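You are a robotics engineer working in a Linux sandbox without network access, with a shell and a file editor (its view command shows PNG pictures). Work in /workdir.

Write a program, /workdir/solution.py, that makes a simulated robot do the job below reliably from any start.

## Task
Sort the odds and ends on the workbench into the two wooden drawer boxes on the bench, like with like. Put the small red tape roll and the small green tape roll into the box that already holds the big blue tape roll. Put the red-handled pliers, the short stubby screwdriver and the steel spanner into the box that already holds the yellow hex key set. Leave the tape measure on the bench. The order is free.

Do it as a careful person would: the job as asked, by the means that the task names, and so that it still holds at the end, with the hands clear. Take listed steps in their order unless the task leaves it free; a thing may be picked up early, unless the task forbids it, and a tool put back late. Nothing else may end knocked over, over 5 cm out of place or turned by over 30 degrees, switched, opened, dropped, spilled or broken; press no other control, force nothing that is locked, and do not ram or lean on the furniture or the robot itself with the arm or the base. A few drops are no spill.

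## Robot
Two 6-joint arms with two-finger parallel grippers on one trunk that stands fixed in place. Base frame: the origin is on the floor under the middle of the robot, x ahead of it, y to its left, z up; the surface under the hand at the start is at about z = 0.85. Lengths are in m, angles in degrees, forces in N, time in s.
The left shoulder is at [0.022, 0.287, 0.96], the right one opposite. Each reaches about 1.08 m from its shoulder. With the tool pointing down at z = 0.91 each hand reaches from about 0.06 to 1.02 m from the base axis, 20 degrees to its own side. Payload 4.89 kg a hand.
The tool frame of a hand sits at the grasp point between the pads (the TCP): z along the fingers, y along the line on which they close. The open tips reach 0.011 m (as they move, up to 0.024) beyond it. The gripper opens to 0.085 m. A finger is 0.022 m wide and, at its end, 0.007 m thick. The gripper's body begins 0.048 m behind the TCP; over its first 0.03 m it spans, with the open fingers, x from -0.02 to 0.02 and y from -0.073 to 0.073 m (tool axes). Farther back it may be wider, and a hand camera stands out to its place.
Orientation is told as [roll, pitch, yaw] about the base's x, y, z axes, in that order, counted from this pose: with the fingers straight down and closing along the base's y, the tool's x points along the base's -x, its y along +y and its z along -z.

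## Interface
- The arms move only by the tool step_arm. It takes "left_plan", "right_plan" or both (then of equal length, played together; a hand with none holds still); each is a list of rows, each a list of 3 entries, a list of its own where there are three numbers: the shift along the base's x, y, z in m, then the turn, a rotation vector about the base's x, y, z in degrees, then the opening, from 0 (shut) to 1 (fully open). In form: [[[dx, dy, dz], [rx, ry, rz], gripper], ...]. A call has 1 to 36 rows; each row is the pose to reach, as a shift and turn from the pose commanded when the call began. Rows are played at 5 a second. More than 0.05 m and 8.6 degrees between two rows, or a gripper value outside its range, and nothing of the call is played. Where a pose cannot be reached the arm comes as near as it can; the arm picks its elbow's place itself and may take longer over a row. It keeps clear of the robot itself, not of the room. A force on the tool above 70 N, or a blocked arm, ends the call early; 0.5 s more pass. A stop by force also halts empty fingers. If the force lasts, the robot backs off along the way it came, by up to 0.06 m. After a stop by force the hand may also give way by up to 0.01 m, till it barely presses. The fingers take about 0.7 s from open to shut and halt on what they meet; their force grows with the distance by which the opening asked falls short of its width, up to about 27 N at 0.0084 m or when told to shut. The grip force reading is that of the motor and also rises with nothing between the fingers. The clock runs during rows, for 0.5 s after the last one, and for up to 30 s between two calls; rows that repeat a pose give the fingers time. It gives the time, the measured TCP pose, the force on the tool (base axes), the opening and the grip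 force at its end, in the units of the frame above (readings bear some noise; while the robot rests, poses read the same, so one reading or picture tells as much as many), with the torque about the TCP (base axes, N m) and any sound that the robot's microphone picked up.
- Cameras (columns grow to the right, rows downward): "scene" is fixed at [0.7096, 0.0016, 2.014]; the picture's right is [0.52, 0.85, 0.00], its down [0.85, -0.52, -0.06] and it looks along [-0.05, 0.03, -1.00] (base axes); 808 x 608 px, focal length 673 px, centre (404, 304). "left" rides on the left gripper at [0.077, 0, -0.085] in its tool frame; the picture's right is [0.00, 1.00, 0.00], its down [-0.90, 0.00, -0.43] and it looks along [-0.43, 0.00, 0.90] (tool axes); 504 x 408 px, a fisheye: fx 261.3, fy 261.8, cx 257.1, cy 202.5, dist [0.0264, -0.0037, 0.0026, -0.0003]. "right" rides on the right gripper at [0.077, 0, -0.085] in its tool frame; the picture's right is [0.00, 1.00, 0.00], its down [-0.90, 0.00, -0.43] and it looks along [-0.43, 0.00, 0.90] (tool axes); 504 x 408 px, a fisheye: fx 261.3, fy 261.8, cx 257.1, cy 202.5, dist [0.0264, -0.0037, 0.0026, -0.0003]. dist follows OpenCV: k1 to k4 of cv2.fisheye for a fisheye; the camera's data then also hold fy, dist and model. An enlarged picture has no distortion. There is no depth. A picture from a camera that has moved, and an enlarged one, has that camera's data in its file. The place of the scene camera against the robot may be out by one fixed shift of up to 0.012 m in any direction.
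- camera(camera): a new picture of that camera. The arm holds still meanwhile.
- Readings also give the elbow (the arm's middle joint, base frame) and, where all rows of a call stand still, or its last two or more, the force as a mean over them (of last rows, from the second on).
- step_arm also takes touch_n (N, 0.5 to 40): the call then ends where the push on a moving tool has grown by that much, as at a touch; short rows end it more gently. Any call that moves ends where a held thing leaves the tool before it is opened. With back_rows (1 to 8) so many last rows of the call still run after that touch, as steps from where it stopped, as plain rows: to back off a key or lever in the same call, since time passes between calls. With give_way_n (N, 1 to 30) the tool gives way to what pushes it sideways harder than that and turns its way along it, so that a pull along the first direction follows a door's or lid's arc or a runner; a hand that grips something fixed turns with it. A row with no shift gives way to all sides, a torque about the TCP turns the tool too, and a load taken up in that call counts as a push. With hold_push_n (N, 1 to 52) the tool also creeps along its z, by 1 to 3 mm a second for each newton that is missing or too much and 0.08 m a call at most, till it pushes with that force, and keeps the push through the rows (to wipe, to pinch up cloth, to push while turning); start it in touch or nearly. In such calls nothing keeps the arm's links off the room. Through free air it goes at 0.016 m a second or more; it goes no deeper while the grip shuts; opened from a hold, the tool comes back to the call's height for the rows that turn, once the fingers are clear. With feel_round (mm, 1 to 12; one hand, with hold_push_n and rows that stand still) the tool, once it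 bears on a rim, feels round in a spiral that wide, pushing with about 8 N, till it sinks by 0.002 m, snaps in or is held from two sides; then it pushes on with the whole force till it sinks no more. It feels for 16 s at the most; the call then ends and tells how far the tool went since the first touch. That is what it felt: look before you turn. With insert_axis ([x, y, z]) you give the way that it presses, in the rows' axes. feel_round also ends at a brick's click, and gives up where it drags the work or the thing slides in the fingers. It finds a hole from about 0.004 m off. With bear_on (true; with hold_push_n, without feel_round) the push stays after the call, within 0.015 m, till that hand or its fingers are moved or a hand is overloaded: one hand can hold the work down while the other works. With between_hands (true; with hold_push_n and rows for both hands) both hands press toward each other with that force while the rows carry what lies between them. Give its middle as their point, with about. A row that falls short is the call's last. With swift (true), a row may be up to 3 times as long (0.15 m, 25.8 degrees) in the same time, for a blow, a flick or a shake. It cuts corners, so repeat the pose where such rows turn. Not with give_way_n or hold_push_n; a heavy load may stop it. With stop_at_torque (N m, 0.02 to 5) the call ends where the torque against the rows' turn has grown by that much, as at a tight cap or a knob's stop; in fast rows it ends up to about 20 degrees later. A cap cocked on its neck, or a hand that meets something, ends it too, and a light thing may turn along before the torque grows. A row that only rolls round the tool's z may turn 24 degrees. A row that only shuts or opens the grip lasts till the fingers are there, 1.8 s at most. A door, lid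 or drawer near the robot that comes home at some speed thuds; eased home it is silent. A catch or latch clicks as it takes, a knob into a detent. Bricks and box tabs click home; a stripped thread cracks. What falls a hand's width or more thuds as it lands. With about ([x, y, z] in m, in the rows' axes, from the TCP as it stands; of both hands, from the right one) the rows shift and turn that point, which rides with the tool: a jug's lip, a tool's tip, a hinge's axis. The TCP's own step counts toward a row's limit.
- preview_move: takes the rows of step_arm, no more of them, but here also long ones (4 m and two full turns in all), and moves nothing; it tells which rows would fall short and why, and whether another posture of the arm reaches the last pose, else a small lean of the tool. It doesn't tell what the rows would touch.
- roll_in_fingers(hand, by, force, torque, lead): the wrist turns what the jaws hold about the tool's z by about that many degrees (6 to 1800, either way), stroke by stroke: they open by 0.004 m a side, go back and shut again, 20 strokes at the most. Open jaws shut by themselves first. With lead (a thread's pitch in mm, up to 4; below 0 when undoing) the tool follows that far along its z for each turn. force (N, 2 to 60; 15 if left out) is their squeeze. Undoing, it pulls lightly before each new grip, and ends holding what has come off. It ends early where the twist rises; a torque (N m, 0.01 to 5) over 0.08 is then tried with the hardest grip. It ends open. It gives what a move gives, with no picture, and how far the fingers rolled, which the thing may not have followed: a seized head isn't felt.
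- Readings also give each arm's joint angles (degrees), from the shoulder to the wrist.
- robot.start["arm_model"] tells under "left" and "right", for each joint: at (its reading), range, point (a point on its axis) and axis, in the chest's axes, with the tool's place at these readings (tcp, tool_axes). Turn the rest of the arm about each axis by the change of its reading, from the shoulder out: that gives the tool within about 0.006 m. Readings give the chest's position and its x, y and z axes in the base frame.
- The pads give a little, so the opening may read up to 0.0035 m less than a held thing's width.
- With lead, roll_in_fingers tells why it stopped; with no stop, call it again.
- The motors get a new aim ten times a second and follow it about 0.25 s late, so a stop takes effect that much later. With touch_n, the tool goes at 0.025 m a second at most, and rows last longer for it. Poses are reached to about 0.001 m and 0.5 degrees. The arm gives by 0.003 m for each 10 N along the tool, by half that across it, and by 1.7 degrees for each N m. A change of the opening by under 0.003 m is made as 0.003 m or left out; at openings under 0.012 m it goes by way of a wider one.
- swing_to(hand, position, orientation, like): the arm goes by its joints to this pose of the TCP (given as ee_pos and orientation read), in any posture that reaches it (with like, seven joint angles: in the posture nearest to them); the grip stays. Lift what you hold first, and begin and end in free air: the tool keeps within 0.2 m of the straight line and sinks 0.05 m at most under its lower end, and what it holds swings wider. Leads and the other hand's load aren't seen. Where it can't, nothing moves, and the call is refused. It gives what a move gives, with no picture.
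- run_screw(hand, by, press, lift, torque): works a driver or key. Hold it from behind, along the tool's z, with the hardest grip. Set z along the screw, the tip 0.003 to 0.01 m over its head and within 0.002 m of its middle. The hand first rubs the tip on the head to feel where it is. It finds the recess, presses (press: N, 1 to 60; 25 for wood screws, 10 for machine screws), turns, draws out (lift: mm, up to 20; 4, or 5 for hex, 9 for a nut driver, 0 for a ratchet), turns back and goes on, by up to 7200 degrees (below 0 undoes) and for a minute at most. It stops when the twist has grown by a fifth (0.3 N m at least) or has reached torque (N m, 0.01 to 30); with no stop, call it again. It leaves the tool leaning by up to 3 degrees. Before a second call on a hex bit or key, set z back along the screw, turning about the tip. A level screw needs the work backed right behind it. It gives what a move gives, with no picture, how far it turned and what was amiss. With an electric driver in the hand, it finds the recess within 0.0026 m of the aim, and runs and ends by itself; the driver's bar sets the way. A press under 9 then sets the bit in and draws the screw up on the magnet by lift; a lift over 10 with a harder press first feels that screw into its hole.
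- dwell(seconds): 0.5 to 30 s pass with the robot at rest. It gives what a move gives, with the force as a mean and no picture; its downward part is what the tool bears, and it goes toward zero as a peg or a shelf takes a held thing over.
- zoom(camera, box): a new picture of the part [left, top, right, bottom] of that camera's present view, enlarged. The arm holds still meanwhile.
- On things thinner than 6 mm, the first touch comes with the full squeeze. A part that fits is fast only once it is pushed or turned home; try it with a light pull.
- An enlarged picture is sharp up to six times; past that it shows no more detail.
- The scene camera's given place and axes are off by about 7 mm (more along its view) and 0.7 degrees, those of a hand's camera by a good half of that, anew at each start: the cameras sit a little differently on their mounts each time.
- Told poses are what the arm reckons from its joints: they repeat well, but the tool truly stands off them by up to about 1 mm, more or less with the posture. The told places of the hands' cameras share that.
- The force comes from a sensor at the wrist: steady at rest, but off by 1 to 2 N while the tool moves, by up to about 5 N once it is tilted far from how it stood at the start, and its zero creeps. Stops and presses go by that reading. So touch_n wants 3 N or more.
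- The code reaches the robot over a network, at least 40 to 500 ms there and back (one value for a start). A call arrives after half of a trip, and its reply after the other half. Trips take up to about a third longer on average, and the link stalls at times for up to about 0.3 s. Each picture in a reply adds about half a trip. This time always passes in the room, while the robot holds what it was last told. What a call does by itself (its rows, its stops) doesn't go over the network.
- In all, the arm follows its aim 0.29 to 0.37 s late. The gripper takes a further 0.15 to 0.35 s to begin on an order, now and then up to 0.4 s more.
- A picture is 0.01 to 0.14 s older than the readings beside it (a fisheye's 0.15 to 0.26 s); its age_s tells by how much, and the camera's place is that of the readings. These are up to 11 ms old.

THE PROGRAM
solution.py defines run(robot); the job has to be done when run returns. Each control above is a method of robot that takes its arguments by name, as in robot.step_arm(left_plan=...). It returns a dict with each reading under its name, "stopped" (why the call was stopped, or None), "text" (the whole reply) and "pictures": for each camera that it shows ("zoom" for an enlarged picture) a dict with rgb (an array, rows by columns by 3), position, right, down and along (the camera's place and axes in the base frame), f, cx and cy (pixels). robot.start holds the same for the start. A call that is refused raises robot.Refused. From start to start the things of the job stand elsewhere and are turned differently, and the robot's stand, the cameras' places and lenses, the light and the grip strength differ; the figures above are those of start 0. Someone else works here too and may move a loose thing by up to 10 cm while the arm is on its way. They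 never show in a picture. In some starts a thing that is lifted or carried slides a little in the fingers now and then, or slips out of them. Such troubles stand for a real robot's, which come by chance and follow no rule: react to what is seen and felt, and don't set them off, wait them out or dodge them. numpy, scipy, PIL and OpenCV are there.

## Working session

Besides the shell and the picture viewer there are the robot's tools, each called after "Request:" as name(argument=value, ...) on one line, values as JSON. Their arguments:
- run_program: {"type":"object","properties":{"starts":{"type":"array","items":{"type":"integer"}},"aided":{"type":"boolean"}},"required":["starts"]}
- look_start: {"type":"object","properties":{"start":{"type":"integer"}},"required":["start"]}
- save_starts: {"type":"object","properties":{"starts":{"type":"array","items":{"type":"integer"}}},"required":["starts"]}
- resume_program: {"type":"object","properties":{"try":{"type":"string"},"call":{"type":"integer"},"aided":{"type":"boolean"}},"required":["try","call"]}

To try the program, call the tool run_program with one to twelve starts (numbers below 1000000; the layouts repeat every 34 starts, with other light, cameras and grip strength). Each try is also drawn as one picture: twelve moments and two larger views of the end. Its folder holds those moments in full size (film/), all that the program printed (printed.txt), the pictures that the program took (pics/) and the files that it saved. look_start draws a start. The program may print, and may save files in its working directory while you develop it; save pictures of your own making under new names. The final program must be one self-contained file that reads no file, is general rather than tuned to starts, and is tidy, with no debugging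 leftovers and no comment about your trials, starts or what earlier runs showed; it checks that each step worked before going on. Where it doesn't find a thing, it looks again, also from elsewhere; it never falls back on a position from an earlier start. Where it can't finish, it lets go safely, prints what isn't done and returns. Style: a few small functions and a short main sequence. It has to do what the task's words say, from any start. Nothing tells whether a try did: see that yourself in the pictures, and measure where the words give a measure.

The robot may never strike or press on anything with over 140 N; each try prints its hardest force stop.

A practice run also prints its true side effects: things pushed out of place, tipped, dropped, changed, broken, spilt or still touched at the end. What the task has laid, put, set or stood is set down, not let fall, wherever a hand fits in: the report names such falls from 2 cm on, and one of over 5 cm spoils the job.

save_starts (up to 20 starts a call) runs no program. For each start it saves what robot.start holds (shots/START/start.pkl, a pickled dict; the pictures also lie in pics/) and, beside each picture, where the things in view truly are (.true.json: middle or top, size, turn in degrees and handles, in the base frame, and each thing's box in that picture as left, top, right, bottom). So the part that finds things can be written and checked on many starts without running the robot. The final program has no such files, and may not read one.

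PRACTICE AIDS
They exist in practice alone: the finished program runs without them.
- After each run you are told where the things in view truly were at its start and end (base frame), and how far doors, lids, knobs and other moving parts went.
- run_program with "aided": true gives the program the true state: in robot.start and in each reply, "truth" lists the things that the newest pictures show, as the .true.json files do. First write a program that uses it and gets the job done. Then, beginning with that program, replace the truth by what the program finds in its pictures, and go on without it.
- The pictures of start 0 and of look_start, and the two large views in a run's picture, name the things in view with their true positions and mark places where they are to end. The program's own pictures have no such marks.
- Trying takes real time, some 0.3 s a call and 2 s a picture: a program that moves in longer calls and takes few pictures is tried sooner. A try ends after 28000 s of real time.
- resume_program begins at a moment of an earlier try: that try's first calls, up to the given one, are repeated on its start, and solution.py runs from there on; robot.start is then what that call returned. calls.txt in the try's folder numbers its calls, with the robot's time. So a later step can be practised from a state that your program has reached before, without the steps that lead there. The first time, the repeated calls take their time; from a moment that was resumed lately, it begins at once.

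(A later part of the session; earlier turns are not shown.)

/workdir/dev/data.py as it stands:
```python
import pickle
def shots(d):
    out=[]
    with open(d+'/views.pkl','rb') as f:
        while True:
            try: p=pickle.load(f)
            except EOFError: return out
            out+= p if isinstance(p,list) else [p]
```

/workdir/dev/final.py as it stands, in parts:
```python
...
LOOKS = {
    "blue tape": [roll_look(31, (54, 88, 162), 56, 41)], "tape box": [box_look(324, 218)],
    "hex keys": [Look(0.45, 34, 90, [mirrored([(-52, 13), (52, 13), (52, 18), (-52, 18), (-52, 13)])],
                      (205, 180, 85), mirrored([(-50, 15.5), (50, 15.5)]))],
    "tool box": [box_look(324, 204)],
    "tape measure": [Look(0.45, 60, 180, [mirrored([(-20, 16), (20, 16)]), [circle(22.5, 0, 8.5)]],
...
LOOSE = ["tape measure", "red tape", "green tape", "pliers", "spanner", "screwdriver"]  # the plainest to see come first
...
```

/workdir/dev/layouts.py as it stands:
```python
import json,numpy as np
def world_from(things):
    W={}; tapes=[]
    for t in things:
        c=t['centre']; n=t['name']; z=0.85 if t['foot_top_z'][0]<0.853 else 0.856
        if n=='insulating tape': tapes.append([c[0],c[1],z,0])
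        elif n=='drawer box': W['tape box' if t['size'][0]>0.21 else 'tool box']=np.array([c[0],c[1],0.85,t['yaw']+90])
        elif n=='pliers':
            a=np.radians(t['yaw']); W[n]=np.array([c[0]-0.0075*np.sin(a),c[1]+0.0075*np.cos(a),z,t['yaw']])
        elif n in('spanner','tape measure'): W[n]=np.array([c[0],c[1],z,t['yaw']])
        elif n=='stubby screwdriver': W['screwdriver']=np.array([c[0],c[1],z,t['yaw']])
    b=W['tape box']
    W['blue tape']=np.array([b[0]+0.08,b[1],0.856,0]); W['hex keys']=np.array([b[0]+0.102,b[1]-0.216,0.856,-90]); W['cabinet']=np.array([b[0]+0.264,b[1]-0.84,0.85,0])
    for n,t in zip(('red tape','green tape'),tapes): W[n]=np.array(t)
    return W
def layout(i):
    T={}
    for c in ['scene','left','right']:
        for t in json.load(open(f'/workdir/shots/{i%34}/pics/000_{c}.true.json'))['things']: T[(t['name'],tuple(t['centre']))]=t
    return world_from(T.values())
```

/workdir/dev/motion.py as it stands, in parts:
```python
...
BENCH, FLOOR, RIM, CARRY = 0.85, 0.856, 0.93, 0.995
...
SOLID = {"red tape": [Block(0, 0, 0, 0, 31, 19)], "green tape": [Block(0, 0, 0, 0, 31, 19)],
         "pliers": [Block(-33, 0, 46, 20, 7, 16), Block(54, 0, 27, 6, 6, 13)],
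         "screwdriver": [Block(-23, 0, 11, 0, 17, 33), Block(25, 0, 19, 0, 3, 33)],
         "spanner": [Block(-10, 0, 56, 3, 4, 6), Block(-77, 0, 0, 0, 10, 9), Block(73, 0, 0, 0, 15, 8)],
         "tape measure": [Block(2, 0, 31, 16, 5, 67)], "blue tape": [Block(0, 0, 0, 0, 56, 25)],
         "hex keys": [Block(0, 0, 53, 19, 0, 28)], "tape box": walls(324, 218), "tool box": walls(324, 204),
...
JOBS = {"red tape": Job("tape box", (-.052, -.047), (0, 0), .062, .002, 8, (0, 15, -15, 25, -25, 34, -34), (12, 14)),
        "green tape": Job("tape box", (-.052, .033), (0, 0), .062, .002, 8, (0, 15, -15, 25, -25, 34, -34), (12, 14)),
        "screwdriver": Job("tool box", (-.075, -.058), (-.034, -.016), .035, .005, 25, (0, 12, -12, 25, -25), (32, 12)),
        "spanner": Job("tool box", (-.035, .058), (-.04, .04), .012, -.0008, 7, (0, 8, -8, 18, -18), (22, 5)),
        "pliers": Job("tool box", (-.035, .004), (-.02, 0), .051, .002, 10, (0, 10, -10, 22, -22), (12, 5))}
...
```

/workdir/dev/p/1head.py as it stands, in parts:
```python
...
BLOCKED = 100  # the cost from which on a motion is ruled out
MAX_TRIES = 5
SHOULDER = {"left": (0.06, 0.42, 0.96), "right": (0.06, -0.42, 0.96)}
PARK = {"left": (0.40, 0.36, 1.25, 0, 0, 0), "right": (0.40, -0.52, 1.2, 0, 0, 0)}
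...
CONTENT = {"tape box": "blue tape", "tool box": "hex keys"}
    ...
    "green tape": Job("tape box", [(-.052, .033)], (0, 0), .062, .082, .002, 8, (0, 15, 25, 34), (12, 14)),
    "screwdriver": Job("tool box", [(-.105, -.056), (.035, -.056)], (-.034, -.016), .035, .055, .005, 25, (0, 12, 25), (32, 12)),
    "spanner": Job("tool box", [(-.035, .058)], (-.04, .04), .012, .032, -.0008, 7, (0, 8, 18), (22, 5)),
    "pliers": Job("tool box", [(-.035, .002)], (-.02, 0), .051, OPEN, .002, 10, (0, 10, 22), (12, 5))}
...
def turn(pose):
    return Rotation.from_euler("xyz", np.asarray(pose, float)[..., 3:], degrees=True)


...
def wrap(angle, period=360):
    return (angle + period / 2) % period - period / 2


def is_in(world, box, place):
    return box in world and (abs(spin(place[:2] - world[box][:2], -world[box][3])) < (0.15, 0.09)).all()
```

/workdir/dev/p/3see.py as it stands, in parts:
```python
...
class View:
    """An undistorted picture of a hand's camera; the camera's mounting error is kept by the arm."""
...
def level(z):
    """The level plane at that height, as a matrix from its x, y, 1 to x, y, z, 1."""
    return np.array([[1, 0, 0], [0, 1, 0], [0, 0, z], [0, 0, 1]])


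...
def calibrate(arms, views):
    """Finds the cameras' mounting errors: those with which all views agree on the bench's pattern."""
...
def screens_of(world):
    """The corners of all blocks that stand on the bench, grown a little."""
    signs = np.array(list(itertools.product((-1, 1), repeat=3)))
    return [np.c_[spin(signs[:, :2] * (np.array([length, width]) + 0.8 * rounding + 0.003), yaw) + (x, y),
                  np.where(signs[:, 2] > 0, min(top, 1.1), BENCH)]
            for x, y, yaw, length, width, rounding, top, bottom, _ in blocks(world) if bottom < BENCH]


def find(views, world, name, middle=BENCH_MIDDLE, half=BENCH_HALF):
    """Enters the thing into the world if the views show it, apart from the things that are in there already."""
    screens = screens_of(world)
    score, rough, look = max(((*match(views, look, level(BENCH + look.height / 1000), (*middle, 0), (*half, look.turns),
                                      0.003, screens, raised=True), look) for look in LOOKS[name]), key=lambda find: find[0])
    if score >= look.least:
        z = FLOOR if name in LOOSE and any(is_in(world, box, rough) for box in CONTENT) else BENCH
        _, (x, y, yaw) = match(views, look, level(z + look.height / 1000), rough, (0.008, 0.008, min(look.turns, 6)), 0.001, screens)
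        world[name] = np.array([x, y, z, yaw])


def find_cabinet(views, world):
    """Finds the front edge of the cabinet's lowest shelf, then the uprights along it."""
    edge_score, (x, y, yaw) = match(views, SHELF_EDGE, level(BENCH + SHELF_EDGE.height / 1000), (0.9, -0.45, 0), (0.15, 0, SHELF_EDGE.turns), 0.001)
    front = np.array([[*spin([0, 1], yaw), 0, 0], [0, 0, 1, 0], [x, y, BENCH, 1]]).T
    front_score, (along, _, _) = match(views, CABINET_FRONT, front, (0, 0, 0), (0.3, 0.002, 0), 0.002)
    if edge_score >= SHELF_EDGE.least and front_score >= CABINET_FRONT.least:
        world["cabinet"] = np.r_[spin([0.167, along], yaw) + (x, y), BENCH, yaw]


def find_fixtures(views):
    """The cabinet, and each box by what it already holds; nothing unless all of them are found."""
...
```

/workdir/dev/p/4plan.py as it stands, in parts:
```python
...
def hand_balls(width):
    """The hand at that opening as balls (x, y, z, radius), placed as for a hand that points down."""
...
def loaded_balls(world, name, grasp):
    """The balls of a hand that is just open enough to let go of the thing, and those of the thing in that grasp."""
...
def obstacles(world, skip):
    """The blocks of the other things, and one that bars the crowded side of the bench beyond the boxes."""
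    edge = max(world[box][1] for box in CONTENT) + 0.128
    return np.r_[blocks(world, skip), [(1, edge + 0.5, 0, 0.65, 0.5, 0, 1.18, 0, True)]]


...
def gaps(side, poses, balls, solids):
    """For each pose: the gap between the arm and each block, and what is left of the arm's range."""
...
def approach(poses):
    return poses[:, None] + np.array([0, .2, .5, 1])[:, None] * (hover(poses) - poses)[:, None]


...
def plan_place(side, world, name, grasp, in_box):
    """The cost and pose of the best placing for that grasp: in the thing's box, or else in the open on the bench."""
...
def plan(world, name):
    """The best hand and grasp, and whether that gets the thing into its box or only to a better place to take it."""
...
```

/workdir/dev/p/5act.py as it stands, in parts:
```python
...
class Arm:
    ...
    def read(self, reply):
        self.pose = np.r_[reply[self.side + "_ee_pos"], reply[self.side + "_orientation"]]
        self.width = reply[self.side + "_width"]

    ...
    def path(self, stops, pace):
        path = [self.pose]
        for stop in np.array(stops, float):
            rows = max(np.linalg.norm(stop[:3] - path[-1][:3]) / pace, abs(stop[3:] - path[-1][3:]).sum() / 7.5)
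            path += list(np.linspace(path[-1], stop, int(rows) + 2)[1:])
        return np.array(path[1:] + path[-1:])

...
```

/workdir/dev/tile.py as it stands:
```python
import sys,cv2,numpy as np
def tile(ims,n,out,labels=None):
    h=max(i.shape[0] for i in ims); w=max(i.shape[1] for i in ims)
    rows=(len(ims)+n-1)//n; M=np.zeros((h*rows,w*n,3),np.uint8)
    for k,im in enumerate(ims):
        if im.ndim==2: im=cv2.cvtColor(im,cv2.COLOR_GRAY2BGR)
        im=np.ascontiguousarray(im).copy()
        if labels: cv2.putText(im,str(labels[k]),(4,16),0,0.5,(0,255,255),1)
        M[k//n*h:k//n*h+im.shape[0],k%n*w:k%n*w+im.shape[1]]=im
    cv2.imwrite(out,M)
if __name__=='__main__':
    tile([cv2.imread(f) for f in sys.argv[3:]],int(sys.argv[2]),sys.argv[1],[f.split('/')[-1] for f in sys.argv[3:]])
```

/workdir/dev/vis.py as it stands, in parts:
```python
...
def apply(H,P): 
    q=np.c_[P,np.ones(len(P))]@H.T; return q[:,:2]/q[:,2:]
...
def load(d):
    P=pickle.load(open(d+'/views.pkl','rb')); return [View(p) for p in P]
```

```bash
cd /workdir/dev && cat > pt.py <<'E'
import sys,time,types,os,pickle,json; sys.path.insert(0,'/workdir/dev')
from data import shots
from tile import tile
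from layouts import layout, world_from
import glob
for f in sorted(glob.glob('/workdir/dev/p/[1-5]*.py')): exec(open(f).read())
np.set_printoptions(precision=3,suppress=True,linewidth=220)
cv2.setNumThreads(1)
class A:
    def __init__(s): s.mount=np.zeros(6)
def loadrun(d,recal=False):
    P=shots('/workdir/runs/'+d); arms={'left':A(),'right':A()}; S=[]; last=None
    for p in P:
        tag=p.get('tag','survey')
        if tag=='survey' or isinstance(tag,int):
            v=View(arms[p['hand']],p); v.truth=p.get('truth')
            if tag!=last: S.append([])
            S[-1].append(v)
        last=tag
    f='/workdir/runs/'+d+'/mount.npy'
    if os.path.exists(f) and not recal: arms['left'].mount,arms['right'].mount=np.load(f)
    else: calibrate(arms,S[0]); np.save(f,[arms['left'].mount,arms['right'].mount])
    return S,arms
SC=[]; _match=match
def match(*a,**k):
    r=_match(*a,**k); SC.append(round(r[0],2)); return r
def err(W,L,n):
    if n not in W: return 'MISSING'
    c=[L[n]] if not n in('red tape','green tape') else [L['red tape'],L['green tape']]
    t=min(c,key=lambda t:np.hypot(*(t-W[n])[:2])); d=W[n]-t
    return f"{d[0]*1e3:.0f},{d[1]*1e3:.0f}"+(f",{wrap(d[3],180 if n in('hex keys','tape measure') else 360):.0f}" if not n.endswith('tape') else '')
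E
cat > t.py <<'E'
exec(open('/workdir/dev/pt.py').read())
for d in sys.argv[1:]:
    s=int(d.split('start')[1]); S,arms=loadrun(d,True); L=layout(s); t=time.time(); SC.clear()
    W=find_fixtures(S[0]); print(d,'fixtures',SC,[err(W,L,n) for n in SOLID if n not in LOOSE],f'{time.time()-t:.0f}s')
    for n in LOOSE:
        SC.clear(); t=time.time(); find(S[0],W,n); print('   ',n,SC,err(W,L,n),f'{time.time()-t:.1f}s')
E
cat > simplan.py <<'E'
exec(open('/workdir/dev/pt.py').read())
def landing(world, name, grasp, place, floor):
    mid = place[:3] + (turn(place) * turn(grasp).inv()).apply(world[name][:3] - grasp[:3])
    return np.array([mid[0], mid[1], floor, wrap(world[name][3] + place[5] - grasp[5])])
for i in map(int,sys.argv[1:]):
    W=layout(i); W['blue tape'][2]=W['hex keys'][2]=BENCH; print('---',i,W['tool box'][:2])
    for name in JOBS:
        for k in range(3):
            t=time.time()
            try: side,g,inb=plan(W,name)
            except Setback: print(name,'NO PLAN'); break
            c2,pl=plan_place(side,W,name,g,inb); balls=loaded_balls(W,name,g)
            ob=obstacles(W,name); g1=gaps(side,approach(g[None])[0],hand_balls(JOBS[name].opening),ob)[0].min(0); g2=gaps(side,approach(pl[None])[0],balls,ob)[0].min(0); h=ob[:,-1]>0
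            W[name]=landing(W,name,g,pl,FLOOR if inb else BENCH)
            if not name.endswith('tape') or not inb or min(g1.min(),g2.min())<.008: print(f'{name[:6]:6} {side[0]} {"" if inb else "RELAY"} {g[3:].round().astype(int)} gap {g1[h].min()*1e3:.0f}/{g1[~h].min()*1e3:.0f} place {c2:.1f} {((W[name]-W[JOBS[name].box])[:2]*1e3).round().astype(int)} {W[name][3]:.0f} gap {g2[h].min()*1e3:.0f}/{g2[~h].min()*1e3:.0f} {time.time()-t:.0f}s')
            if inb: break
E
(python t.py 008_start0 008_start1 008_start9 > o1.txt 2>&1 &) ; python simplan.py 0 1 2 3 4 5 6 7 8 9 2>&1; cat o1.txt
```

```text
--- 0 [0.783 0.128]
screwd r  [0 0 9] gap 30/52 place 3.6 [-74 -38] 7 gap 15/120 5s
spanne r  [  5   0 -72] gap 16/162 place 1.9 [-29  55] 2 gap 16/14 6s
pliers l  [  0   0 -59] gap 90/227 place 1.3 [-23   2] -179 gap 18/3 7s
--- 1 [0.733 0.028]
screwd l  [-12   0  43] gap 54/57 place 2.3 [  4 -44] -180 gap 15/117 6s
spanne r  [  0   0 -65] gap 23/168 place 2.3 [-33  52] 2 gap 15/24 6s
pliers r  [ 0  0 55] gap 84/297 place 1.2 [-51  -3] -1 gap 16/7 6s
--- 2 [0.733 0.128]
screwd r  [-12 -25 -86] gap 10/52 place 2.5 [  3 -44] 179 gap 15/104 6s
spanne r  [  0   0 -10] gap 91/135 place 2.3 [-34  51] -179 gap 15/23 7s
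pliers l  [  0   0 -75] gap 43/299 place 2.1 [-46  10] -177 gap 20/4 8s
--- 3 [0.733 0.078]
screwd l  [ 0  0 45] gap 81/67 place 2.7 [-75 -47] 0 gap 15/105 7s
spanne r  [  0   0 -88] gap 39/173 place 2.3 [-36  52] 1 gap 15/26 7s
pliers l  [  0 -10 -96] gap 64/206 place 1.0 [-25  -1] -175 gap 19/6 8s
--- 4 [0.833 0.078]
screwd l  [ 0  0 44] gap 114/118 place 2.7 [ 10 -46] -179 gap 14/129 7s
spanne r  [  2  -8 101] gap 17/100 place 2.1 [-29  56] -177 gap 14/27 6s
pliers r  [ 0  0 17] gap 67/390 place 0.6 [-48   0] -1 gap 18/9 5s
--- 5 [0.833 0.078]
screwd l  [  0 -12 -44] gap 70/30 place 2.7 [ -2 -43] -179 gap 16/116 6s
spanne r  [ 0  0 88] gap 46/161 place 2.4 [-35  53] 2 gap 14/24 7s
pliers r  [  0   0 -53] gap 19/411 place 2.1 [-44  11] -176 gap 22/4 6s
--- 6 [0.783 0.078]
screwd l  [  0   0 -57] gap 75/100 place 2.7 [-72 -48] 0 gap 14/109 7s
spanne r  [  0   0 -76] gap 18/160 place 2.3 [-32  52] -179 gap 15/27 5s
pliers r  [  8   0 -74] gap 17/360 place 1.2 [-29   8] 179 gap 19/4 6s
--- 7 [0.783 0.128]
screwd l  [-8  0 87] gap 36/84 place 2.4 [-80 -48] 2 gap 13/114 7s
spanne r  [  0   0 -52] gap 25/124 place 2.3 [-39  52] 0 gap 15/26 6s
pliers r  [  0   0 -80] gap 51/431 place 1.8 [-26   5] -2 gap 20/4 5s
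--- 8 [0.783 0.128]
screwd l  [ 0  0 52] gap 75/31 place 2.8 [-73 -48] -2 gap 14/107 6s
spanne r  [  0   0 -50] gap 29/165 place 2.4 [-37  53] 1 gap 14/28 6s
pliers l  [  0   0 -76] gap 110/197 place 1.1 [-25   1] -3 gap 19/5 8s
--- 9 [0.833 0.078]
screwd l  [-19   0  21] gap 19/55 place 2.2 [-75 -47] -1 gap 14/111 8s
spanne r  [ 0  0 78] gap 19/161 place 2.4 [-38  52] 2 gap 15/27 5s
pliers r  [ 0  0 61] gap 49/362 place 1.9 [-25   6] -3 gap 19/4 6s
008_start0 fixtures [0.77, 0.7, 0.26, 0.43, 0.46, 0.6, 0.28, 0.43, 0.75, 0.63] ['1,1', '1,1,1', '0,1,0', '1,1,0', '0,2,0'] 4s
    tape measure [0.61, 0.66] 0,0,-0 1.6s
    red tape [0.79, 0.74] -1,1 0.5s
    green tape [0.79, 0.7] 0,0 0.5s
    pliers [0.69, 0.48, 0.34, 0.29, 0.22, 0.18, 0.59] -1,1,0 24.2s
    spanner [0.37, 0.43] 1,0,-0 2.7s
    screwdriver [0.41, 0.39] 3,0,-2 2.2s
008_start1 fixtures [0.8, 0.69, 0.46, 0.5, 0.63, 0.62, 0.4, 0.43, 0.85, 0.56] ['-1,1', '0,1,0', '-1,0,0', '0,1,0', '2,0,0'] 3s
    tape measure [0.63, 0.69] 0,1,-0 1.4s
    red tape [0.77, 0.67] 0,1 0.3s
    green tape [0.77, 0.68] 0,1 0.4s
    pliers [0.67, 0.46, 0.32, 0.25, 0.21, 0.19, 0.63] 0,1,-0 23.2s
    spanner [0.47, 0.46] 1,-1,-0 3.1s
    screwdriver [0.52, 0.45] -2,0,-4 2.1s
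008_start9 fixtures [0.6, 0.71, 0.17, 0.26, 0.84, 0.47] ['MISSING', 'MISSING', 'MISSING', 'MISSING', 'MISSING'] 3s
    tape measure [0.61, 0.65] 0,1,2 1.9s
    red tape [0.76, 0.71] -1,1 0.5s
    green tape [0.71, 0.7] -1,1 0.5s
    pliers [0.72, 0.49, 0.33, 0.28, 0.27, 0.25, 0.59] 1,0,0 26.1s
    spanner [0.29, 0.46] 1,1,1 3.2s
    screwdriver [0.47, 0.41] 2,2,3 2.4s
```

```bash
cd /workdir/dev && python - <<'E'
import re
p='p/3see.py'; s=open(p).read()
old=s[s.index('    screens = screens_of(world)\n'):s.index('def find_cabinet')]
new='''    screens, finds = screens_of(world), []
    for look in LOOKS[name]:
        plane = level(BENCH + look.height / 1000)
        finds.append(match(views, look, plane, (*middle, 0), (*half, look.turns), 0.003, screens, raised=name in LOOSE))
        if finds[-1][0] > SURE:
            break
    (score, rough), look = max(zip(finds, LOOKS[name]), key=lambda pair: pair[0])
    if score >= look.least:
        z = FLOOR if name in LOOSE and any(is_in(world, box, rough) for box in CONTENT) else BENCH
        plane = level(z + look.height / 1000)
        _, (x, y, yaw) = match(views, look, plane, rough, (0.008, 0.008, min(look.turns, 6)), 0.001, screens)
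        world[name] = np.array([x, y, z, yaw])


'''
open(p,'w').write(s.replace(old,new))
p='p/1head.py'; s=open(p).read()
s=s.replace("MAX_TRIES = 5\n","SURE = 0.55  # the score of a match from which on no other look of the thing is tried\nMAX_TRIES = 5\n").replace("[(-.105, -.056), (.035, -.056)]","[(-.105, -.064), (.035, -.064)]").replace("[(-.035, .058)]","[(-.035, .066)]")
open(p,'w').write(s)
E
cat > build.sh <<'E'
#!/bin/sh
cd /workdir/dev && cat p/[1-5]*.py > final.py && cat final.py spy.py > ../solution.py && python -c "import final"
E
chmod +x build.sh; ./build.sh; (python t.py 008_start0 008_start9 008_start12 > o1.txt 2>&1 &) ; python simplan.py 10 11 12 13 2>&1; cat o1.txt
```

```text
--- 10 [0.783 0.078]
screwd l  [-23   0 -36] gap 76/101 place 3.7 [-66 -47] -0 gap 13/110 6s
spanne r  [ -7 -18 -84] gap 10/138 place 6.1 [-30  53] 180 gap 13/30 3s
pliers r  [ 0  0 18] gap 82/473 place 1.6 [-32   3] -0 gap 19/4 5s
--- 11 [0.783 0.128]
screwd l  [  0   0 -82] gap 116/124 place 4.5 [  8 -48] -178 gap 13/130 6s
spanne r  [ 0  0 73] gap 18/133 place 3.7 [-44  53] -179 gap 12/30 5s
pliers r  [ 0  0 78] gap 35/456 place 0.5 [-45   0] -0 gap 20/8 4s
--- 12 [0.783 0.128]
screwd l  [ 0  0 53] gap 71/101 place 4.3 [ -3 -48] -179 gap 12/122 6s
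spanne r  [  0   0 -78] gap 34/172 place 3.6 [-40  54] 2 gap 13/28 6s
pliers r  [  0   0 -42] gap 50/428 place 1.4 [-43   4] -177 gap 20/4 5s
--- 13 [0.733 0.028]
screwd l  [-14   0  40] gap 69/28 place 3.8 [ 11 -46] -179 gap 13/122 6s
spanne r  [ 0  0 90] gap 19/204 place 3.6 [-32  54] -179 gap 13/28 6s
pliers r  [  0   0 -36] gap 47/410 place 0.4 [-46  -3] -0 gap 20/9 3s
008_start0 fixtures [0.84, 0.7, 0.44, 0.43, 0.71, 0.59, 0.49, 0.43, 0.75, 0.63] ['1,1', '1,1,1', '0,1,0', '1,1,0', '0,2,0'] 3s
    tape measure [0.61, 0.66] 0,0,-0 1.5s
    red tape [0.79, 0.74] -1,1 0.4s
    green tape [0.79, 0.7] 0,0 0.4s
    pliers [0.69, 0.59] -1,1,0 3.0s
    spanner [0.37, 0.43] 1,0,-0 2.7s
    screwdriver [0.41, 0.39] 3,0,-2 2.1s
008_start9 fixtures [0.85, 0.71, 0.46, 0.4, 0.71, 0.61, 0.43, 0.32, 0.84, 0.47] ['-1,0', '0,0,0', '-2,1,0', '0,1,0', '0,2,0'] 3s
    tape measure [0.61, 0.65] 0,1,2 1.4s
    red tape [0.76, 0.71] -1,1 0.4s
    green tape [0.71, 0.7] -1,1 0.4s
    pliers [0.72, 0.59] 1,0,0 3.0s
    spanner [0.29, 0.46] 1,1,1 2.7s
    screwdriver [0.47, 0.41] 2,2,3 2.2s
008_start12 fixtures [0.85, 0.71, 0.42, 0.4, 0.66, 0.54, 0.46, 0.39, 0.73, 0.61] ['1,0', '2,0,1', '0,0,0', '1,0,0', '3,0,0'] 3s
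    tape measure [0.6, 0.62] 1,0,-0 1.4s
    red tape [0.75, 0.69] 1,1 0.4s
    green tape [0.45, 0.62] 0,0 0.4s
    pliers [0.71, 0.6] 1,1,0 3.0s
    spanner [0.43, 0.43] 1,0,0 2.7s
    screwdriver [0.46, 0.4] -1,-1,-2 2.1s
```

Request:
run_program(starts=[4,6,7,10])

```text
start 4: the program ran to its end; ended at 673 s after 299 calls; force stops 0; side effects: none; picture: runs/009_start4/film.png
truly, at the start (base frame, m): insulating tape middle [0.74, -0.226, 0.859], turned -101.0 degrees; drawer box middle [0.831, 0.294, 0.89], turned -90.0 degrees; insulating tape middle [0.827, -0.102, 0.859], turned -11.0 degrees; pliers middle [0.613, -0.381, 0.858], turned 17.0 degrees; drawer box middle [0.833, 0.078, 0.89], turned -89.0 degrees; stubby screwdriver middle [0.599, -0.201, 0.866], turned -136.0 degrees; spanner middle [0.828, -0.362, 0.854], turned -79.0 degrees; tape measure middle [0.74, -0.39, 0.883], turned -90.0 degrees
truly, at the end (base frame, m): insulating tape middle [0.783, 0.255, 0.865], turned 71.0 degrees; drawer box middle [0.831, 0.294, 0.89], turned -90.0 degrees; insulating tape middle [0.781, 0.335, 0.865], turned 51.0 degrees; pliers middle [0.783, 0.067, 0.864], turned 1.0 degrees; drawer box middle [0.833, 0.078, 0.89], turned -89.0 degrees; stubby screwdriver middle [0.838, 0.033, 0.872], turned 179.0 degrees; spanner middle [0.807, 0.133, 0.86], turned -174.0 degrees; drawer front middle [0.473, 0.544, 0.955], turned -90.0 degrees; drawer front middle [0.453, 0.552, 0.955], turned -90.0 degrees; drawer front middle [0.576, 0.542, 0.942], turned -90.0 degrees; drawer front middle [0.634, 0.542, 0.958], turned -90.0 degrees

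start 6: the program ran to its end; ended at 1140 s after 501 calls; force stops 0; side effects: none; picture: runs/009_start6/film.png
truly, at the start (base frame, m): insulating tape middle [0.559, -0.244, 0.859], turned -5.0 degrees; drawer box middle [0.781, 0.294, 0.89], turned -90.0 degrees; insulating tape middle [0.516, -0.061, 0.859], turned 61.0 degrees; pliers middle [0.594, -0.412, 0.858], turned 106.0 degrees; drawer box middle [0.783, 0.078, 0.89], turned -89.0 degrees; stubby screwdriver middle [0.686, -0.204, 0.866], turned -57.0 degrees; spanner middle [0.807, -0.328, 0.854], turned 104.0 degrees; tape measure middle [0.69, -0.39, 0.883], turned -90.0 degrees
truly, at the end (base frame, m): insulating tape middle [0.732, 0.255, 0.865], turned -108.0 degrees; drawer box middle [0.781, 0.294, 0.89], turned -90.0 degrees; insulating tape middle [0.73, 0.333, 0.865], turned -49.0 degrees; pliers middle [0.627, -0.401, 0.858], turned 113.0 degrees; drawer box middle [0.783, 0.078, 0.89], turned -89.0 degrees; stubby screwdriver middle [0.706, 0.025, 0.872], turned 1.0 degrees; spanner middle [0.746, 0.132, 0.86], turned -177.0 degrees; drawer front middle [0.423, 0.544, 0.955], turned -90.0 degrees; drawer front middle [0.403, 0.552, 0.955], turned -90.0 degrees; drawer front middle [0.526, 0.542, 0.942], turned -90.0 degrees; drawer front middle [0.584, 0.542, 0.958], turned -90.0 degrees; cabinet door middle [0.713, 0.54, 1.035], turned -90.0 degrees; cabinet door middle [0.732, 0.546, 1.036], turned -90.0 degrees
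screwdriver: the fingers did not get down beside it
pliers: the fingers did not close on it
pliers: the fingers did not close on it
pliers: there is no room for a hand to take it
pliers: there is no room for a hand to take it
pliers: there is no room for a hand to take it
not done: the pliers was not seen in the box with the hex keys

start 7: the program ran to its end; ended at 656 s after 301 calls; force stops 0; side effects: none; picture: runs/009_start7/film.png
truly, at the start (base frame, m): insulating tape middle [0.648, -0.056, 0.859], turned 115.0 degrees; drawer box middle [0.781, 0.344, 0.89], turned -90.0 degrees; insulating tape middle [0.777, -0.187, 0.859], turned 142.0 degrees; pliers middle [0.599, -0.469, 0.858], turned -80.0 degrees; drawer box middle [0.783, 0.128, 0.89], turned -89.0 degrees; stubby screwdriver middle [0.673, -0.222, 0.866], turned 87.0 degrees; spanner middle [0.792, -0.403, 0.854], turned -52.0 degrees; tape measure middle [0.69, -0.34, 0.883], turned -90.0 degrees
truly, at the end (base frame, m): insulating tape middle [0.73, 0.309, 0.865], turned 83.0 degrees; drawer box middle [0.781, 0.344, 0.89], turned -90.0 degrees; insulating tape middle [0.729, 0.387, 0.865], turned -12.0 degrees; pliers middle [0.754, 0.12, 0.864], turned -3.0 degrees; drawer box middle [0.783, 0.128, 0.89], turned -89.0 degrees; stubby screwdriver middle [0.698, 0.076, 0.872], turned -4.0 degrees; spanner middle [0.755, 0.184, 0.86], turned 2.0 degrees; drawer front middle [0.423, 0.594, 0.955], turned -90.0 degrees; drawer front middle [0.403, 0.602, 0.955], turned -90.0 degrees; drawer front middle [0.527, 0.592, 0.942], turned -90.0 degrees; drawer front middle [0.584, 0.592, 0.958], turned -90.0 degrees; cabinet door middle [0.713, 0.59, 1.035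], turned -90.0 degrees
truly, parts that move: fixings drawer slides from 0 (shut) to 360 (open) mm: 0 at the start, 0 to 0 on the way, 0 at the end

start 10: the program ran to its end; ended at 1166 s after 542 calls; force stops 0; side effects: none; picture: runs/009_start10/film.png
truly, at the start (base frame, m): insulating tape middle [0.572, 0.086, 0.859], turned 93.0 degrees; drawer box middle [0.781, 0.294, 0.89], turned -90.0 degrees; insulating tape middle [0.756, -0.184, 0.859], turned -106.0 degrees; pliers middle [0.589, -0.521, 0.858], turned 18.0 degrees; drawer box middle [0.783, 0.078, 0.89], turned -89.0 degrees; stubby screwdriver middle [0.556, -0.39, 0.866], turned -36.0 degrees; spanner middle [0.744, -0.382, 0.854], turned 96.0 degrees; tape measure middle [0.69, -0.39, 0.883], turned -90.0 degrees
truly, at the end (base frame, m): insulating tape middle [0.724, 0.26, 0.865], turned -169.0 degrees; drawer box middle [0.781, 0.294, 0.89], turned -90.0 degrees; insulating tape middle [0.735, 0.337, 0.865], turned 74.0 degrees; pliers middle [0.759, 0.075, 0.864], turned 5.0 degrees; drawer box middle [0.783, 0.078, 0.89], turned -89.0 degrees; stubby screwdriver middle [0.725, 0.027, 0.872], turned -2.0 degrees; spanner middle [0.749, 0.133, 0.86], turned -174.0 degrees; drawer front middle [0.423, 0.544, 0.955], turned -90.0 degrees; drawer front middle [0.403, 0.552, 0.955], turned -90.0 degrees; drawer front middle [0.527, 0.542, 0.942], turned -90.0 degrees; drawer front middle [0.584, 0.542, 0.958], turned -90.0 degrees; cabinet door middle [0.713, 0.54, 1.035], turned -90.0 degrees; cabinet door middle [0.732, 0.546, 1.036], turned -90.0 degrees
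truly, parts that move: fixings drawer slides from 0 (shut) to 360 (open) mm: 0 at the start, 0 to 0 on the way, 0 at the end
spanner: the fingers did not close on it
spanner: the fingers did not close on it
pliers: stopped in row 5 (right hand): the held thing left the tool; the commanded pose is now the measured one
spanner: the fingers did not close on it
spanner: the fingers did not close on it
```

```bash
cd /workdir/runs; grep -n -A200 "===== pliers" 009_start6/log.txt | cut -c1-200 | grep -v "found \(red\|green\|tape\|span\|screw\)" | head -60; echo; grep -v "found \(red\|green\|tape\)" 009_start10/log.txt | grep -A300 "===== spanner" | cut -c1-200 | head -120
```

```text
128:===== pliers
129-   plan ('right', array([  0.5867,  -0.4156,   0.8686,   8.9765,   0.    , -74.2203]), True) cpu 6.8
130-  #292 t=700.1 r n=16 at [0.5675, -0.4213, 0.9949] [9.0, 0.1, -73.9] w 0.0851 F [0.3, 0.7, -0.6] 
131-  #293 t=701.6 r n=3 at [0.5675, -0.4214, 0.995] [9.0, 0.1, -73.9] w 0.0851 F [0.4, 0.8, -0.8] 
132-  #294 t=707.6 r n=8 touch at [0.5858, -0.4165, 0.8752] [9.0, 0.1, -74.4] w 0.0851 F [-0.1, 0.3, -0.6] 
133-  #295 t=710.3 r n=13 touch at [0.5871, -0.4151, 0.8682] [8.9, 0.1, -74.4] w 0.0851 F [-0.2, 0.4, -0.3] stopped in row 10 (right hand): the force on the tool changed by as much as was asked; the
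134-   lower to [  0.5867  -0.4156   0.8686   8.9765   0.     -74.2203] early -0.0004
135-  #296 t=711.8 r n=3 at [0.5852, -0.4161, 0.8795] [9.0, 0.1, -73.9] w 0.0851 F [0.1, 0.2, -0.4] 
136-  #297 t=714.6 r n=3 at [0.5846, -0.4161, 0.8827] [8.7, 0.2, -74.0] w 0.0165 F [-4.3, 0.3, 8.1] 
137-  #298 t=716.9 r n=3 at [0.5846, -0.4162, 0.8828] [8.6, 0.2, -74.0] w 0.026 F [-0.4, 0.6, -1.1] 
138-  #299 t=719.8 r n=10 at [0.569, -0.4213, 0.9916] [8.9, -0.2, -74.0] w 0.026 F [-0.2, 0.6, -1.2] 
139-  #300 t=722.1 r n=3 at [0.5691, -0.4213, 0.9916] [8.9, -0.2, -74.0] w 0.0851 F [0.0, 0.7, -1.1] 
140-SURVEY 6 call 300
144-   found pliers [  0.603   -0.404    0.85   111.8814] [0.54, 0.54, 0.37, 0.27, 0.22, 0.17, 0.4]
147-   cabinet [ 1.046 -0.546  0.85   0.   ] cpu 39.5
148:===== pliers
149-   plan ('right', array([  0.6   ,  -0.4027,   0.8711,  10.    , -10.    , -68.1186]), True) cpu 6.2
150-  #340 t=819.3 r n=16 at [0.5708, -0.3906, 0.9953] [10.0, -9.9, -68.2] w 0.0851 F [-1.0, 0.2, -0.7] 
151-  #341 t=820.8 r n=3 at [0.5708, -0.3906, 0.9953] [10.0, -9.9, -68.2] w 0.0851 F [-1.0, 0.3, -0.6] 
152-  #342 t=826.8 r n=8 touch at [0.5989, -0.4018, 0.8778] [10.0, -9.9, -68.2] w 0.0851 F [-1.1, 0.7, -0.6] 
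153-  #343 t=829.6 r n=13 touch at [0.6006, -0.4031, 0.8703] [9.8, -9.9, -68.2] w 0.0851 F [-0.8, 0.7, 0.4] stopped in row 11 (right hand): the force on the tool changed by as much as was asked; the
154-   lower to [  0.6     -0.4027   0.8711  10.     -10.     -68.1186] early -0.0008
155-  #344 t=831.1 r n=3 at [0.5974, -0.4014, 0.8818] [10.0, -9.9, -68.2] w 0.0851 F [0.2, 0.5, -0.7] 
156-  #345 t=833.1 r n=3 at [0.5978, -0.4019, 0.8809] [9.8, -10.2, -68.1] w 0.0172 F [-1.0, 1.0, -1.3] stopped in row 1 (right hand): the held thing left the tool; the commanded pose is now the
157-  #346 t=835.0 r n=3 at [0.5978, -0.4019, 0.8809] [9.8, -10.1, -68.1] w 0.0268 F [-0.6, 0.8, -0.3] 
158-  #347 t=837.9 r n=10 at [0.5714, -0.3904, 0.9956] [9.8, -10.1, -68.1] w 0.0268 F [-0.4, -0.3, -0.6] 
159-  #348 t=840.1 r n=3 at [0.5714, -0.3904, 0.9955] [9.8, -10.1, -68.1] w 0.0851 F [-0.3, -0.2, -0.7] 
160-SURVEY 7 call 348
164-   found pliers [  0.62    -0.403    0.85   112.8814] [0.63, 0.51]
167-   cabinet [ 1.046 -0.546  0.85   0.   ] cpu 10.9
168:===== pliers
169-SURVEY 8 call 386
173-   found pliers [  0.62    -0.403    0.85   112.8814] [0.63, 0.51]
176-   cabinet [ 1.046 -0.546  0.85   0.   ] cpu 15.3
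177:===== pliers
178-SURVEY 9 call 424
182-   found pliers [  0.62    -0.403    0.85   112.8814] [0.64, 0.51]
185-   cabinet [ 1.046 -0.546  0.85   0.   ] cpu 15.1
186:===== pliers
187-SURVEY 10 call 462
191-   found pliers [  0.62    -0.403    0.85   112.8814] [0.63, 0.5]
194-   cabinet [ 1.046 -0.546  0.85   0.   ] cpu 14.6

===== spanner
   plan ('right', array([  0.742 ,  -0.3328,   0.8779,  -7.    , -18.    , -83.7931]), True) cpu 4.7
  #201 t=454.4 r n=19 at [0.7527, -0.2933, 0.9947] [-6.9, -17.8, -83.7] w 0.0853 F [-1.5, -0.9, 1.3] 
  #202 t=456.5 r n=3 at [0.7527, -0.2934, 0.995] [-6.9, -17.8, -83.7] w 0.0319 F [-1.2, -0.6, 1.4] 
  #203 t=462.1 r n=7 touch at [0.7428, -0.3305, 0.8852] [-7.0, -17.8, -83.7] w 0.0319 F [-0.3, 0.0, 2.5] 
  #204 t=464.8 r n=14 touch at [0.742, -0.3336, 0.8777] [-6.9, -18.3, -84.0] w 0.0319 F [-1.7, -0.1, 2.1] stopped in row 10 (right hand): the force on the tool changed by as much as was asked; the
   lower to [  0.742   -0.3328   0.8779  -7.     -18.     -83.7931] early -0.0002
  #205 t=466.6 r n=3 at [0.7421, -0.3331, 0.881] [-7.0, -18.3, -84.0] w 0.0 F [-0.9, -0.7, 3.0] stopped in row 1 (right hand): the held thing left the tool; the commanded pose is now the
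  #206 t=468.3 r n=3 at [0.7423, -0.333, 0.882] [-6.9, -18.3, -84.0] w 0.0099 F [-1.4, -1.1, 4.3] 
  #207 t=471.0 r n=10 at [0.753, -0.2944, 0.9936] [-7.0, -18.3, -84.0] w 0.0099 F [-1.3, -0.5, 1.1] 
  #208 t=473.3 r n=3 at [0.753, -0.2944, 0.9936] [-7.0, -18.3, -84.0] w 0.0853 F [-0.8, -0.9, 1.0] 
SURVEY 4 call 208
   found pliers [ 0.584  -0.514   0.85   18.3051] [0.72, 0.59]
   found spanner [ 0.744  -0.381   0.85   96.2069] [0.36, 0.47]
   found screwdriver [ 0.728   0.027   0.856  -3.7941] [0.52, 0.47]
   cabinet [ 1.0433 -0.5472  0.85   -0.4286] cpu 14.6
===== spanner
   plan ('right', array([  0.742 ,  -0.3328,   0.8779,  -7.    , -18.    , -83.7931]), True) cpu 4.0
  #248 t=551.9 r n=19 at [0.7529, -0.2934, 0.9948] [-7.2, -18.0, -83.5] w 0.0853 F [-1.0, -1.2, 2.2] 
  #249 t=553.8 r n=3 at [0.7529, -0.2934, 0.9948] [-7.2, -18.0, -83.5] w 0.0325 F [-1.0, -1.1, 2.0] 
  #250 t=559.4 r n=7 touch at [0.7422, -0.3305, 0.8852] [-7.2, -18.0, -84.0] w 0.0325 F [-1.2, -0.7, 2.0] 
  #251 t=562.0 r n=14 touch at [0.7426, -0.3332, 0.8778] [-6.9, -18.0, -84.0] w 0.0325 F [-0.9, -0.4, 2.8] stopped in row 10 (right hand): the force on the tool changed by as much as was asked; the
   lower to [  0.742   -0.3328   0.8779  -7.     -18.     -83.7931] early -0.0001
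  #252 t=564.2 r n=3 at [0.7424, -0.3326, 0.8809] [-6.9, -17.9, -84.0] w 0.0 F [-2.4, -0.7, 9.3] 
  #253 t=566.5 r n=3 at [0.7423, -0.3326, 0.8819] [-6.9, -18.0, -84.0] w 0.0099 F [-1.6, -1.2, 4.2] 
  #254 t=569.2 r n=10 at [0.7528, -0.2946, 0.9906] [-6.8, -18.0, -84.0] w 0.0099 F [-0.9, -0.6, 1.5] 
  #255 t=571.6 r n=3 at [0.7528, -0.2947, 0.9905] [-6.8, -18.0, -84.0] w 0.0849 F [-0.8, -0.9, 1.5] 
SURVEY 5 call 255
   found pliers [ 0.586  -0.513   0.85   18.3051] [0.72, 0.59]
   found spanner [ 0.743  -0.381   0.85   95.2069] [0.36, 0.5]
   found screwdriver [ 0.728   0.027   0.856  -3.7941] [0.51, 0.45]
   cabinet [ 1.0433 -0.5472  0.85   -0.4286] cpu 13.7
===== pliers
   plan ('right', array([ 0.5766, -0.5161,  0.861 ,  0.0004,  0.    , 18.3051]), True) cpu 4.5
  #295 t=649.0 r n=11 at [0.5768, -0.5164, 0.995] [-0.2, 0.0, 18.2] w 0.0849 F [-0.1, 0.1, 1.2] 
  #296 t=650.3 r n=3 at [0.5768, -0.5165, 0.995] [-0.2, 0.1, 18.2] w 0.0849 F [-0.4, 0.1, 1.2] 
  #297 t=656.3 r n=8 touch at [0.5768, -0.5161, 0.8677] [-0.1, 0.1, 18.2] w 0.0849 F [-0.4, 0.1, 1.9] 
  #298 t=658.9 r n=13 touch at [0.577, -0.516, 0.8608] [-0.1, 0.1, 18.2] w 0.0853 F [0.0, 0.1, 3.0] stopped in row 10 (right hand): the force on the tool changed by as much as was asked; the
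   lower to [ 0.5766 -0.5161  0.861   0.0004  0.     18.3051] early -0.0002
  #299 t=660.2 r n=3 at [0.5764, -0.5155, 0.8719] [0.3, 0.2, 18.2] w 0.0849 F [-0.5, 0.3, 0.6] 
  #300 t=662.2 r n=3 at [0.5763, -0.516, 0.8724] [0.2, -0.1, 18.3] w 0.0524 F [0.5, 0.0, 0.1] 
  #301 t=664.4 r n=11 at [0.5762, -0.5161, 0.9378] [0.2, -0.1, 18.3] w 0.0 F [0.1, -0.4, 0.3] stopped in row 5 (right hand): the held thing left the tool; the commanded pose is now the
  #302 t=665.7 r n=3 at [0.5764, -0.5162, 0.9378] [0.2, -0.1, 18.3] w 0.0 F [0.4, -0.4, 0.2] 
  #303 t=667.4 r n=3 at [0.5764, -0.5162, 0.9379] [0.2, -0.1, 18.3] w 0.0099 F [0.3, -0.3, 0.2] 
  #304 t=669.3 r n=6 at [0.5764, -0.516, 0.9946] [0.2, -0.1, 18.3] w 0.0099 F [0.4, -0.8, 0.5] 
  #305 t=671.7 r n=3 at [0.5764, -0.5161, 0.9945] [0.2, -0.1, 18.3] w 0.0853 F [0.4, -0.7, 0.7] 
SURVEY 6 call 305
   found pliers [ 0.582  -0.517   0.85   17.3051] [0.7, 0.6]
   found spanner [ 0.743  -0.381   0.85   95.2069] [0.4, 0.48]
   found screwdriver [ 0.727   0.027   0.856  -3.7941] [0.51, 0.46]
   cabinet [ 1.0433 -0.5472  0.85   -0.4286] cpu 14.6
===== pliers
   plan ('right', array([ 0.5726, -0.5199,  0.861 ,  0.0016,  0.    , 17.3051]), True) cpu 4.1
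  #345 t=747.1 r n=11 at [0.5732, -0.52, 0.9955] [-0.1, -0.3, 17.3] w 0.0853 F [-1.0, 0.2, 0.9] 
  #346 t=748.5 r n=3 at [0.5731, -0.52, 0.9955] [-0.1, -0.3, 17.3] w 0.0853 F [-0.9, 0.1, 0.8] 
  #347 t=754.5 r n=8 touch at [0.5724, -0.5194, 0.8683] [-0.3, 0.2, 17.3] w 0.0853 F [0.3, 0.1, 1.5] 
  #348 t=757.1 r n=13 touch at [0.5728, -0.5195, 0.8609] [0.1, 0.0, 17.3] w 0.0853 F [-0.3, 0.8, 2.8] stopped in row 10 (right hand): the force on the tool changed by as much as was asked; the
   lower to [ 0.5726 -0.5199  0.861   0.0016  0.     17.3051] early -0.0001
  #349 t=758.4 r n=3 at [0.5721, -0.5203, 0.8721] [0.2, 0.0, 17.3] w 0.0853 F [-0.2, -0.6, -0.2] 
  #350 t=760.5 r n=3 at [0.5722, -0.5206, 0.8724] [0.1, 0.0, 17.3] w 0.0527 F [0.2, -0.3, -0.2] 
  #351 t=763.9 r n=11 at [0.5723, -0.5209, 0.9945] [0.2, 0.0, 17.3] w 0.0527 F [0.1, -1.1, -1.3] 
  #352 t=769.3 r n=23 at [0.7459, 0.0815, 0.9948] [1.1, 0.5, 1.0] w 0.0527 F [0.0, 0.7, -1.0] 
  #353 t=770.6 r n=3 at [0.7469, 0.0803, 0.9954] [1.2, 0.5, 1.0] w 0.0527 F [-0.2, 0.9, -0.9] 
  #354 t=775.7 r n=7 touch at [0.7454, 0.0822, 0.8907] [1.4, 0.2, 0.5] w 0.0527 F [0.1, -0.1, -0.2] 
  #355 t=779.0 r n=22 touch at [0.7451, 0.0833, 0.8788] [1.4, 0.2, 1.0] w 0.0527 F [0.6, -0.2, -0.6] stopped in row 14 (right hand): the force on the tool changed by as much as was asked; the
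   lower to [0.7454 0.0831 0.8787 1.2488 0.4174 0.9199] early 0.0001
  #356 t=780.7 r n=3 at [0.7452, 0.0833, 0.8788] [1.4, 0.2, 1.0] w 0.0617 F [0.5, -0.5, 1.5] 
  #357 t=783.5 r n=10 at [0.7458, 0.0798, 0.9953] [1.4, 0.2, 1.0] w 0.0617 F [0.7, 0.4, 0.5] 
  #358 t=785.2 r n=3 at [0.7458, 0.0798, 0.9952] [1.4, 0.2, 1.0] w 0.0853 F [0.8, 0.5, 0.8] 
SURVEY 7 call 358
   found pliers [0.757 0.084 0.856 1.   ] [0.67, 0.56]
   found spanner [ 0.743  -0.381   0.85   95.2069] [0.35, 0.49]
   found screwdriver [ 0.727   0.027   0.856  -3.7941] [0.5, 0.47]
   cabinet [ 1.0433 -0.5472  0.85   -0.4286] cpu 13.7
===== spanner
   plan ('right', array([  0.7418,  -0.3328,   0.8779,  -7.    , -18.    , -84.7931]), True) cpu 4.1
  #398 t=863.9 r n=19 at [0.7535, -0.2933, 0.995] [-7.2, -17.8, -85.1] w 0.0853 F [-1.3, 0.0, 2.5] 
  #399 t=865.8 r n=3 at [0.7534, -0.2934, 0.9951] [-7.2, -17.8, -85.1] w 0.0316 F [-1.4, -0.1, 2.4] 
  #400 t=871.4 r n=7 touch at [0.7418, -0.3312, 0.8849] [-7.0, -18.2, -84.7] w 0.0316 F [-0.7, 0.2, 3.0] 
  #401 t=874.2 r n=14 touch at [0.7421, -0.3328, 0.8777] [-6.9, -18.2, -84.7] w 0.0316 F [-0.8, 0.3, 3.5] stopped in row 11 (right hand): the force on the tool changed by as much as was asked; the
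   lower to [  0.7418  -0.3328   0.8779  -7.     -18.     -84.7931] early -0.0002
  #402 t=876.3 r n=3 at [0.7422, -0.3324, 0.8806] [-6.9, -18.2, -84.7] w 0.0 F [-2.0, 0.4, 9.1] 
  #403 t=878.5 r n=3 at [0.7418, -0.3321, 0.8818] [-6.9, -18.2, -84.7] w 0.0096 F [-0.7, -0.8, 4.9] 
  #404 t=881.4 r n=11 at [0.7532, -0.2946, 0.9908] [-6.9, -18.2, -84.7] w 0.0099 F [-0.9, -1.2, 2.0] 
  #405 t=883.7 r n=3 at [0.7532, -0.2946, 0.9908] [-6.9, -18.2, -84.7] w 0.0853 F [-1.0, -0.8, 1.8] 
SURVEY 8 call 405
   found pliers [0.757 0.084 0.856 1.   ] [0.68, 0.56]
   found spanner [ 0.742  -0.381   0.85   95.2069] [0.38, 0.5]
   found screwdriver [ 0.727   0.027   0.856  -3.7941] [0.49, 0.45]
   cabinet [ 1.0433 -0.5472  0.85   -0.4286] cpu 12.0
===== spanner
   plan ('right', array([  0.7408,  -0.3328,   0.8779,  -7.    , -18.    , -84.7931]), True) cpu 3.4
  #445 t=959.2 r n=19 at [0.7524, -0.2935, 0.9953] [-7.0, -17.9, -84.7] w 0.0853 F [-1.1, -0.5, 2.1] 
  #446 t=961.6 r n=3 at [0.7524, -0.2933, 0.9954] [-7.0, -17.9, -84.7] w 0.0319 F [-1.0, -0.8, 2.2] 
  #447 t=967.2 r n=7 touch at [0.742, -0.331, 0.8848] [-7.1, -17.9, -84.7] w 0.0319 F [0.2, 0.1, 1.9] 
  #448 t=970.0 r n=14 touch at [0.7409, -0.3332, 0.8777] [-7.0, -17.8, -84.7] w 0.0325 F [-0.2, -0.6, 2.8] stopped in row 11 (right hand): the force on the tool changed by as much as was asked; the
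   lower to [  0.7408  -0.3328   0.8779  -7.     -18.     -84.7931] early -0.0002
  #449 t=971.7 r n=3 at [0.741, -0.3327, 0.8806] [-7.0, -17.8, -84.7] w 0.0 F [-1.3, -0.2, 9.7] 
  #450 t=974.5 r n=3 at [0.7408, -0.3324, 0.8819] [-7.0, -17.9, -84.7] w 0.0099 F [-0.7, -0.5, 4.9] 
  #451 t=977.2 r n=10 at [0.752, -0.2956, 0.9906] [-7.0, -17.9, -84.7] w 0.0099 F [-1.1, -1.0, 1.8] 
  #452 t=979.5 r n=3 at [0.752, -0.2956, 0.9905] [-7.0, -17.9, -84.7] w 0.0853 F [-0.9, -0.9, 1.6] 
SURVEY 9 call 452
   found pliers [0.758 0.085 0.856 1.   ] [0.68, 0.55]
   found spanner [ 0.741  -0.38    0.85   95.2069] [0.33, 0.5]
   found screwdriver [ 0.727   0.027   0.856  -3.7941] [0.5, 0.45]
   cabinet [ 1.0433 -0.5472  0.85   -0.4286] cpu 15.2
===== spanner
   plan ('right', array([  0.7367,  -0.3329,   0.8754,  -0.0016, -18.    , -84.7931]), True) cpu 4.7
  #492 t=1059.4 r n=18 at [0.7335, -0.2942, 0.9952] [-0.2, -18.0, -84.9] w 0.0853 F [-0.8, -0.1, 2.2] 
  #493 t=1061.5 r n=3 at [0.7335, -0.2943, 0.9952] [-0.1, -18.0, -84.9] w 0.0316 F [-0.9, 0.1, 1.9] 
  #494 t=1067.2 r n=7 touch at [0.7366, -0.3306, 0.8826] [-0.1, -18.0, -84.9] w 0.0316 F [-0.5, -0.4, 2.7] 
  #495 t=1069.9 r n=14 touch at [0.7365, -0.3331, 0.8756] [0.0, -18.0, -84.8] w 0.0316 F [-0.1, -0.2, 3.0] stopped in row 11 (right hand): the force on the tool changed by as much as was asked; the
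   lower to [  0.7367  -0.3329   0.8754  -0.0016 -18.     -84.7931] early 0.0002
  #496 t=1071.8 r n=3 at [0.7365, -0.333, 0.8764] [0.0, -18.0, -84.8] w 0.0177 F [-0.6, -0.2, 4.1] 
  #497 t=1075.3 r n=11 at [0.7326, -0.2942, 0.9935] [0.0, -17.9, -84.8] w 0.0167 F [-1.0, -0.7, 0.3] 
  #498 t=1080.2 r n=21 at [0.6809, 0.0899, 0.995] [16.9, -13.5, 0.1] w 0.0167 F [0.0, -0.9, 0.3] 
  #499 t=1085.1 r n=6 touch at [0.7032, 0.1183, 0.9037] [16.9, -13.6, 0.1] w 0.0167 F [1.0, -1.0, -0.2] 
  #500 t=1088.6 r n=23 touch at [0.7072, 0.1223, 0.8912] [16.2, -13.6, 0.3] w 0.0164 F [0.9, -0.5, 1.4] stopped in row 15 (right hand): the force on the tool changed by as much as was asked; the
   lower to [  0.7061   0.1221   0.8913  16.6728 -13.4089   0.02  ] early -0.0001
  #501 t=1090.3 r n=3 at [0.7069, 0.1228, 0.8923] [16.2, -13.6, 0.3] w 0.0251 F [0.4, 1.2, 2.7] 
```

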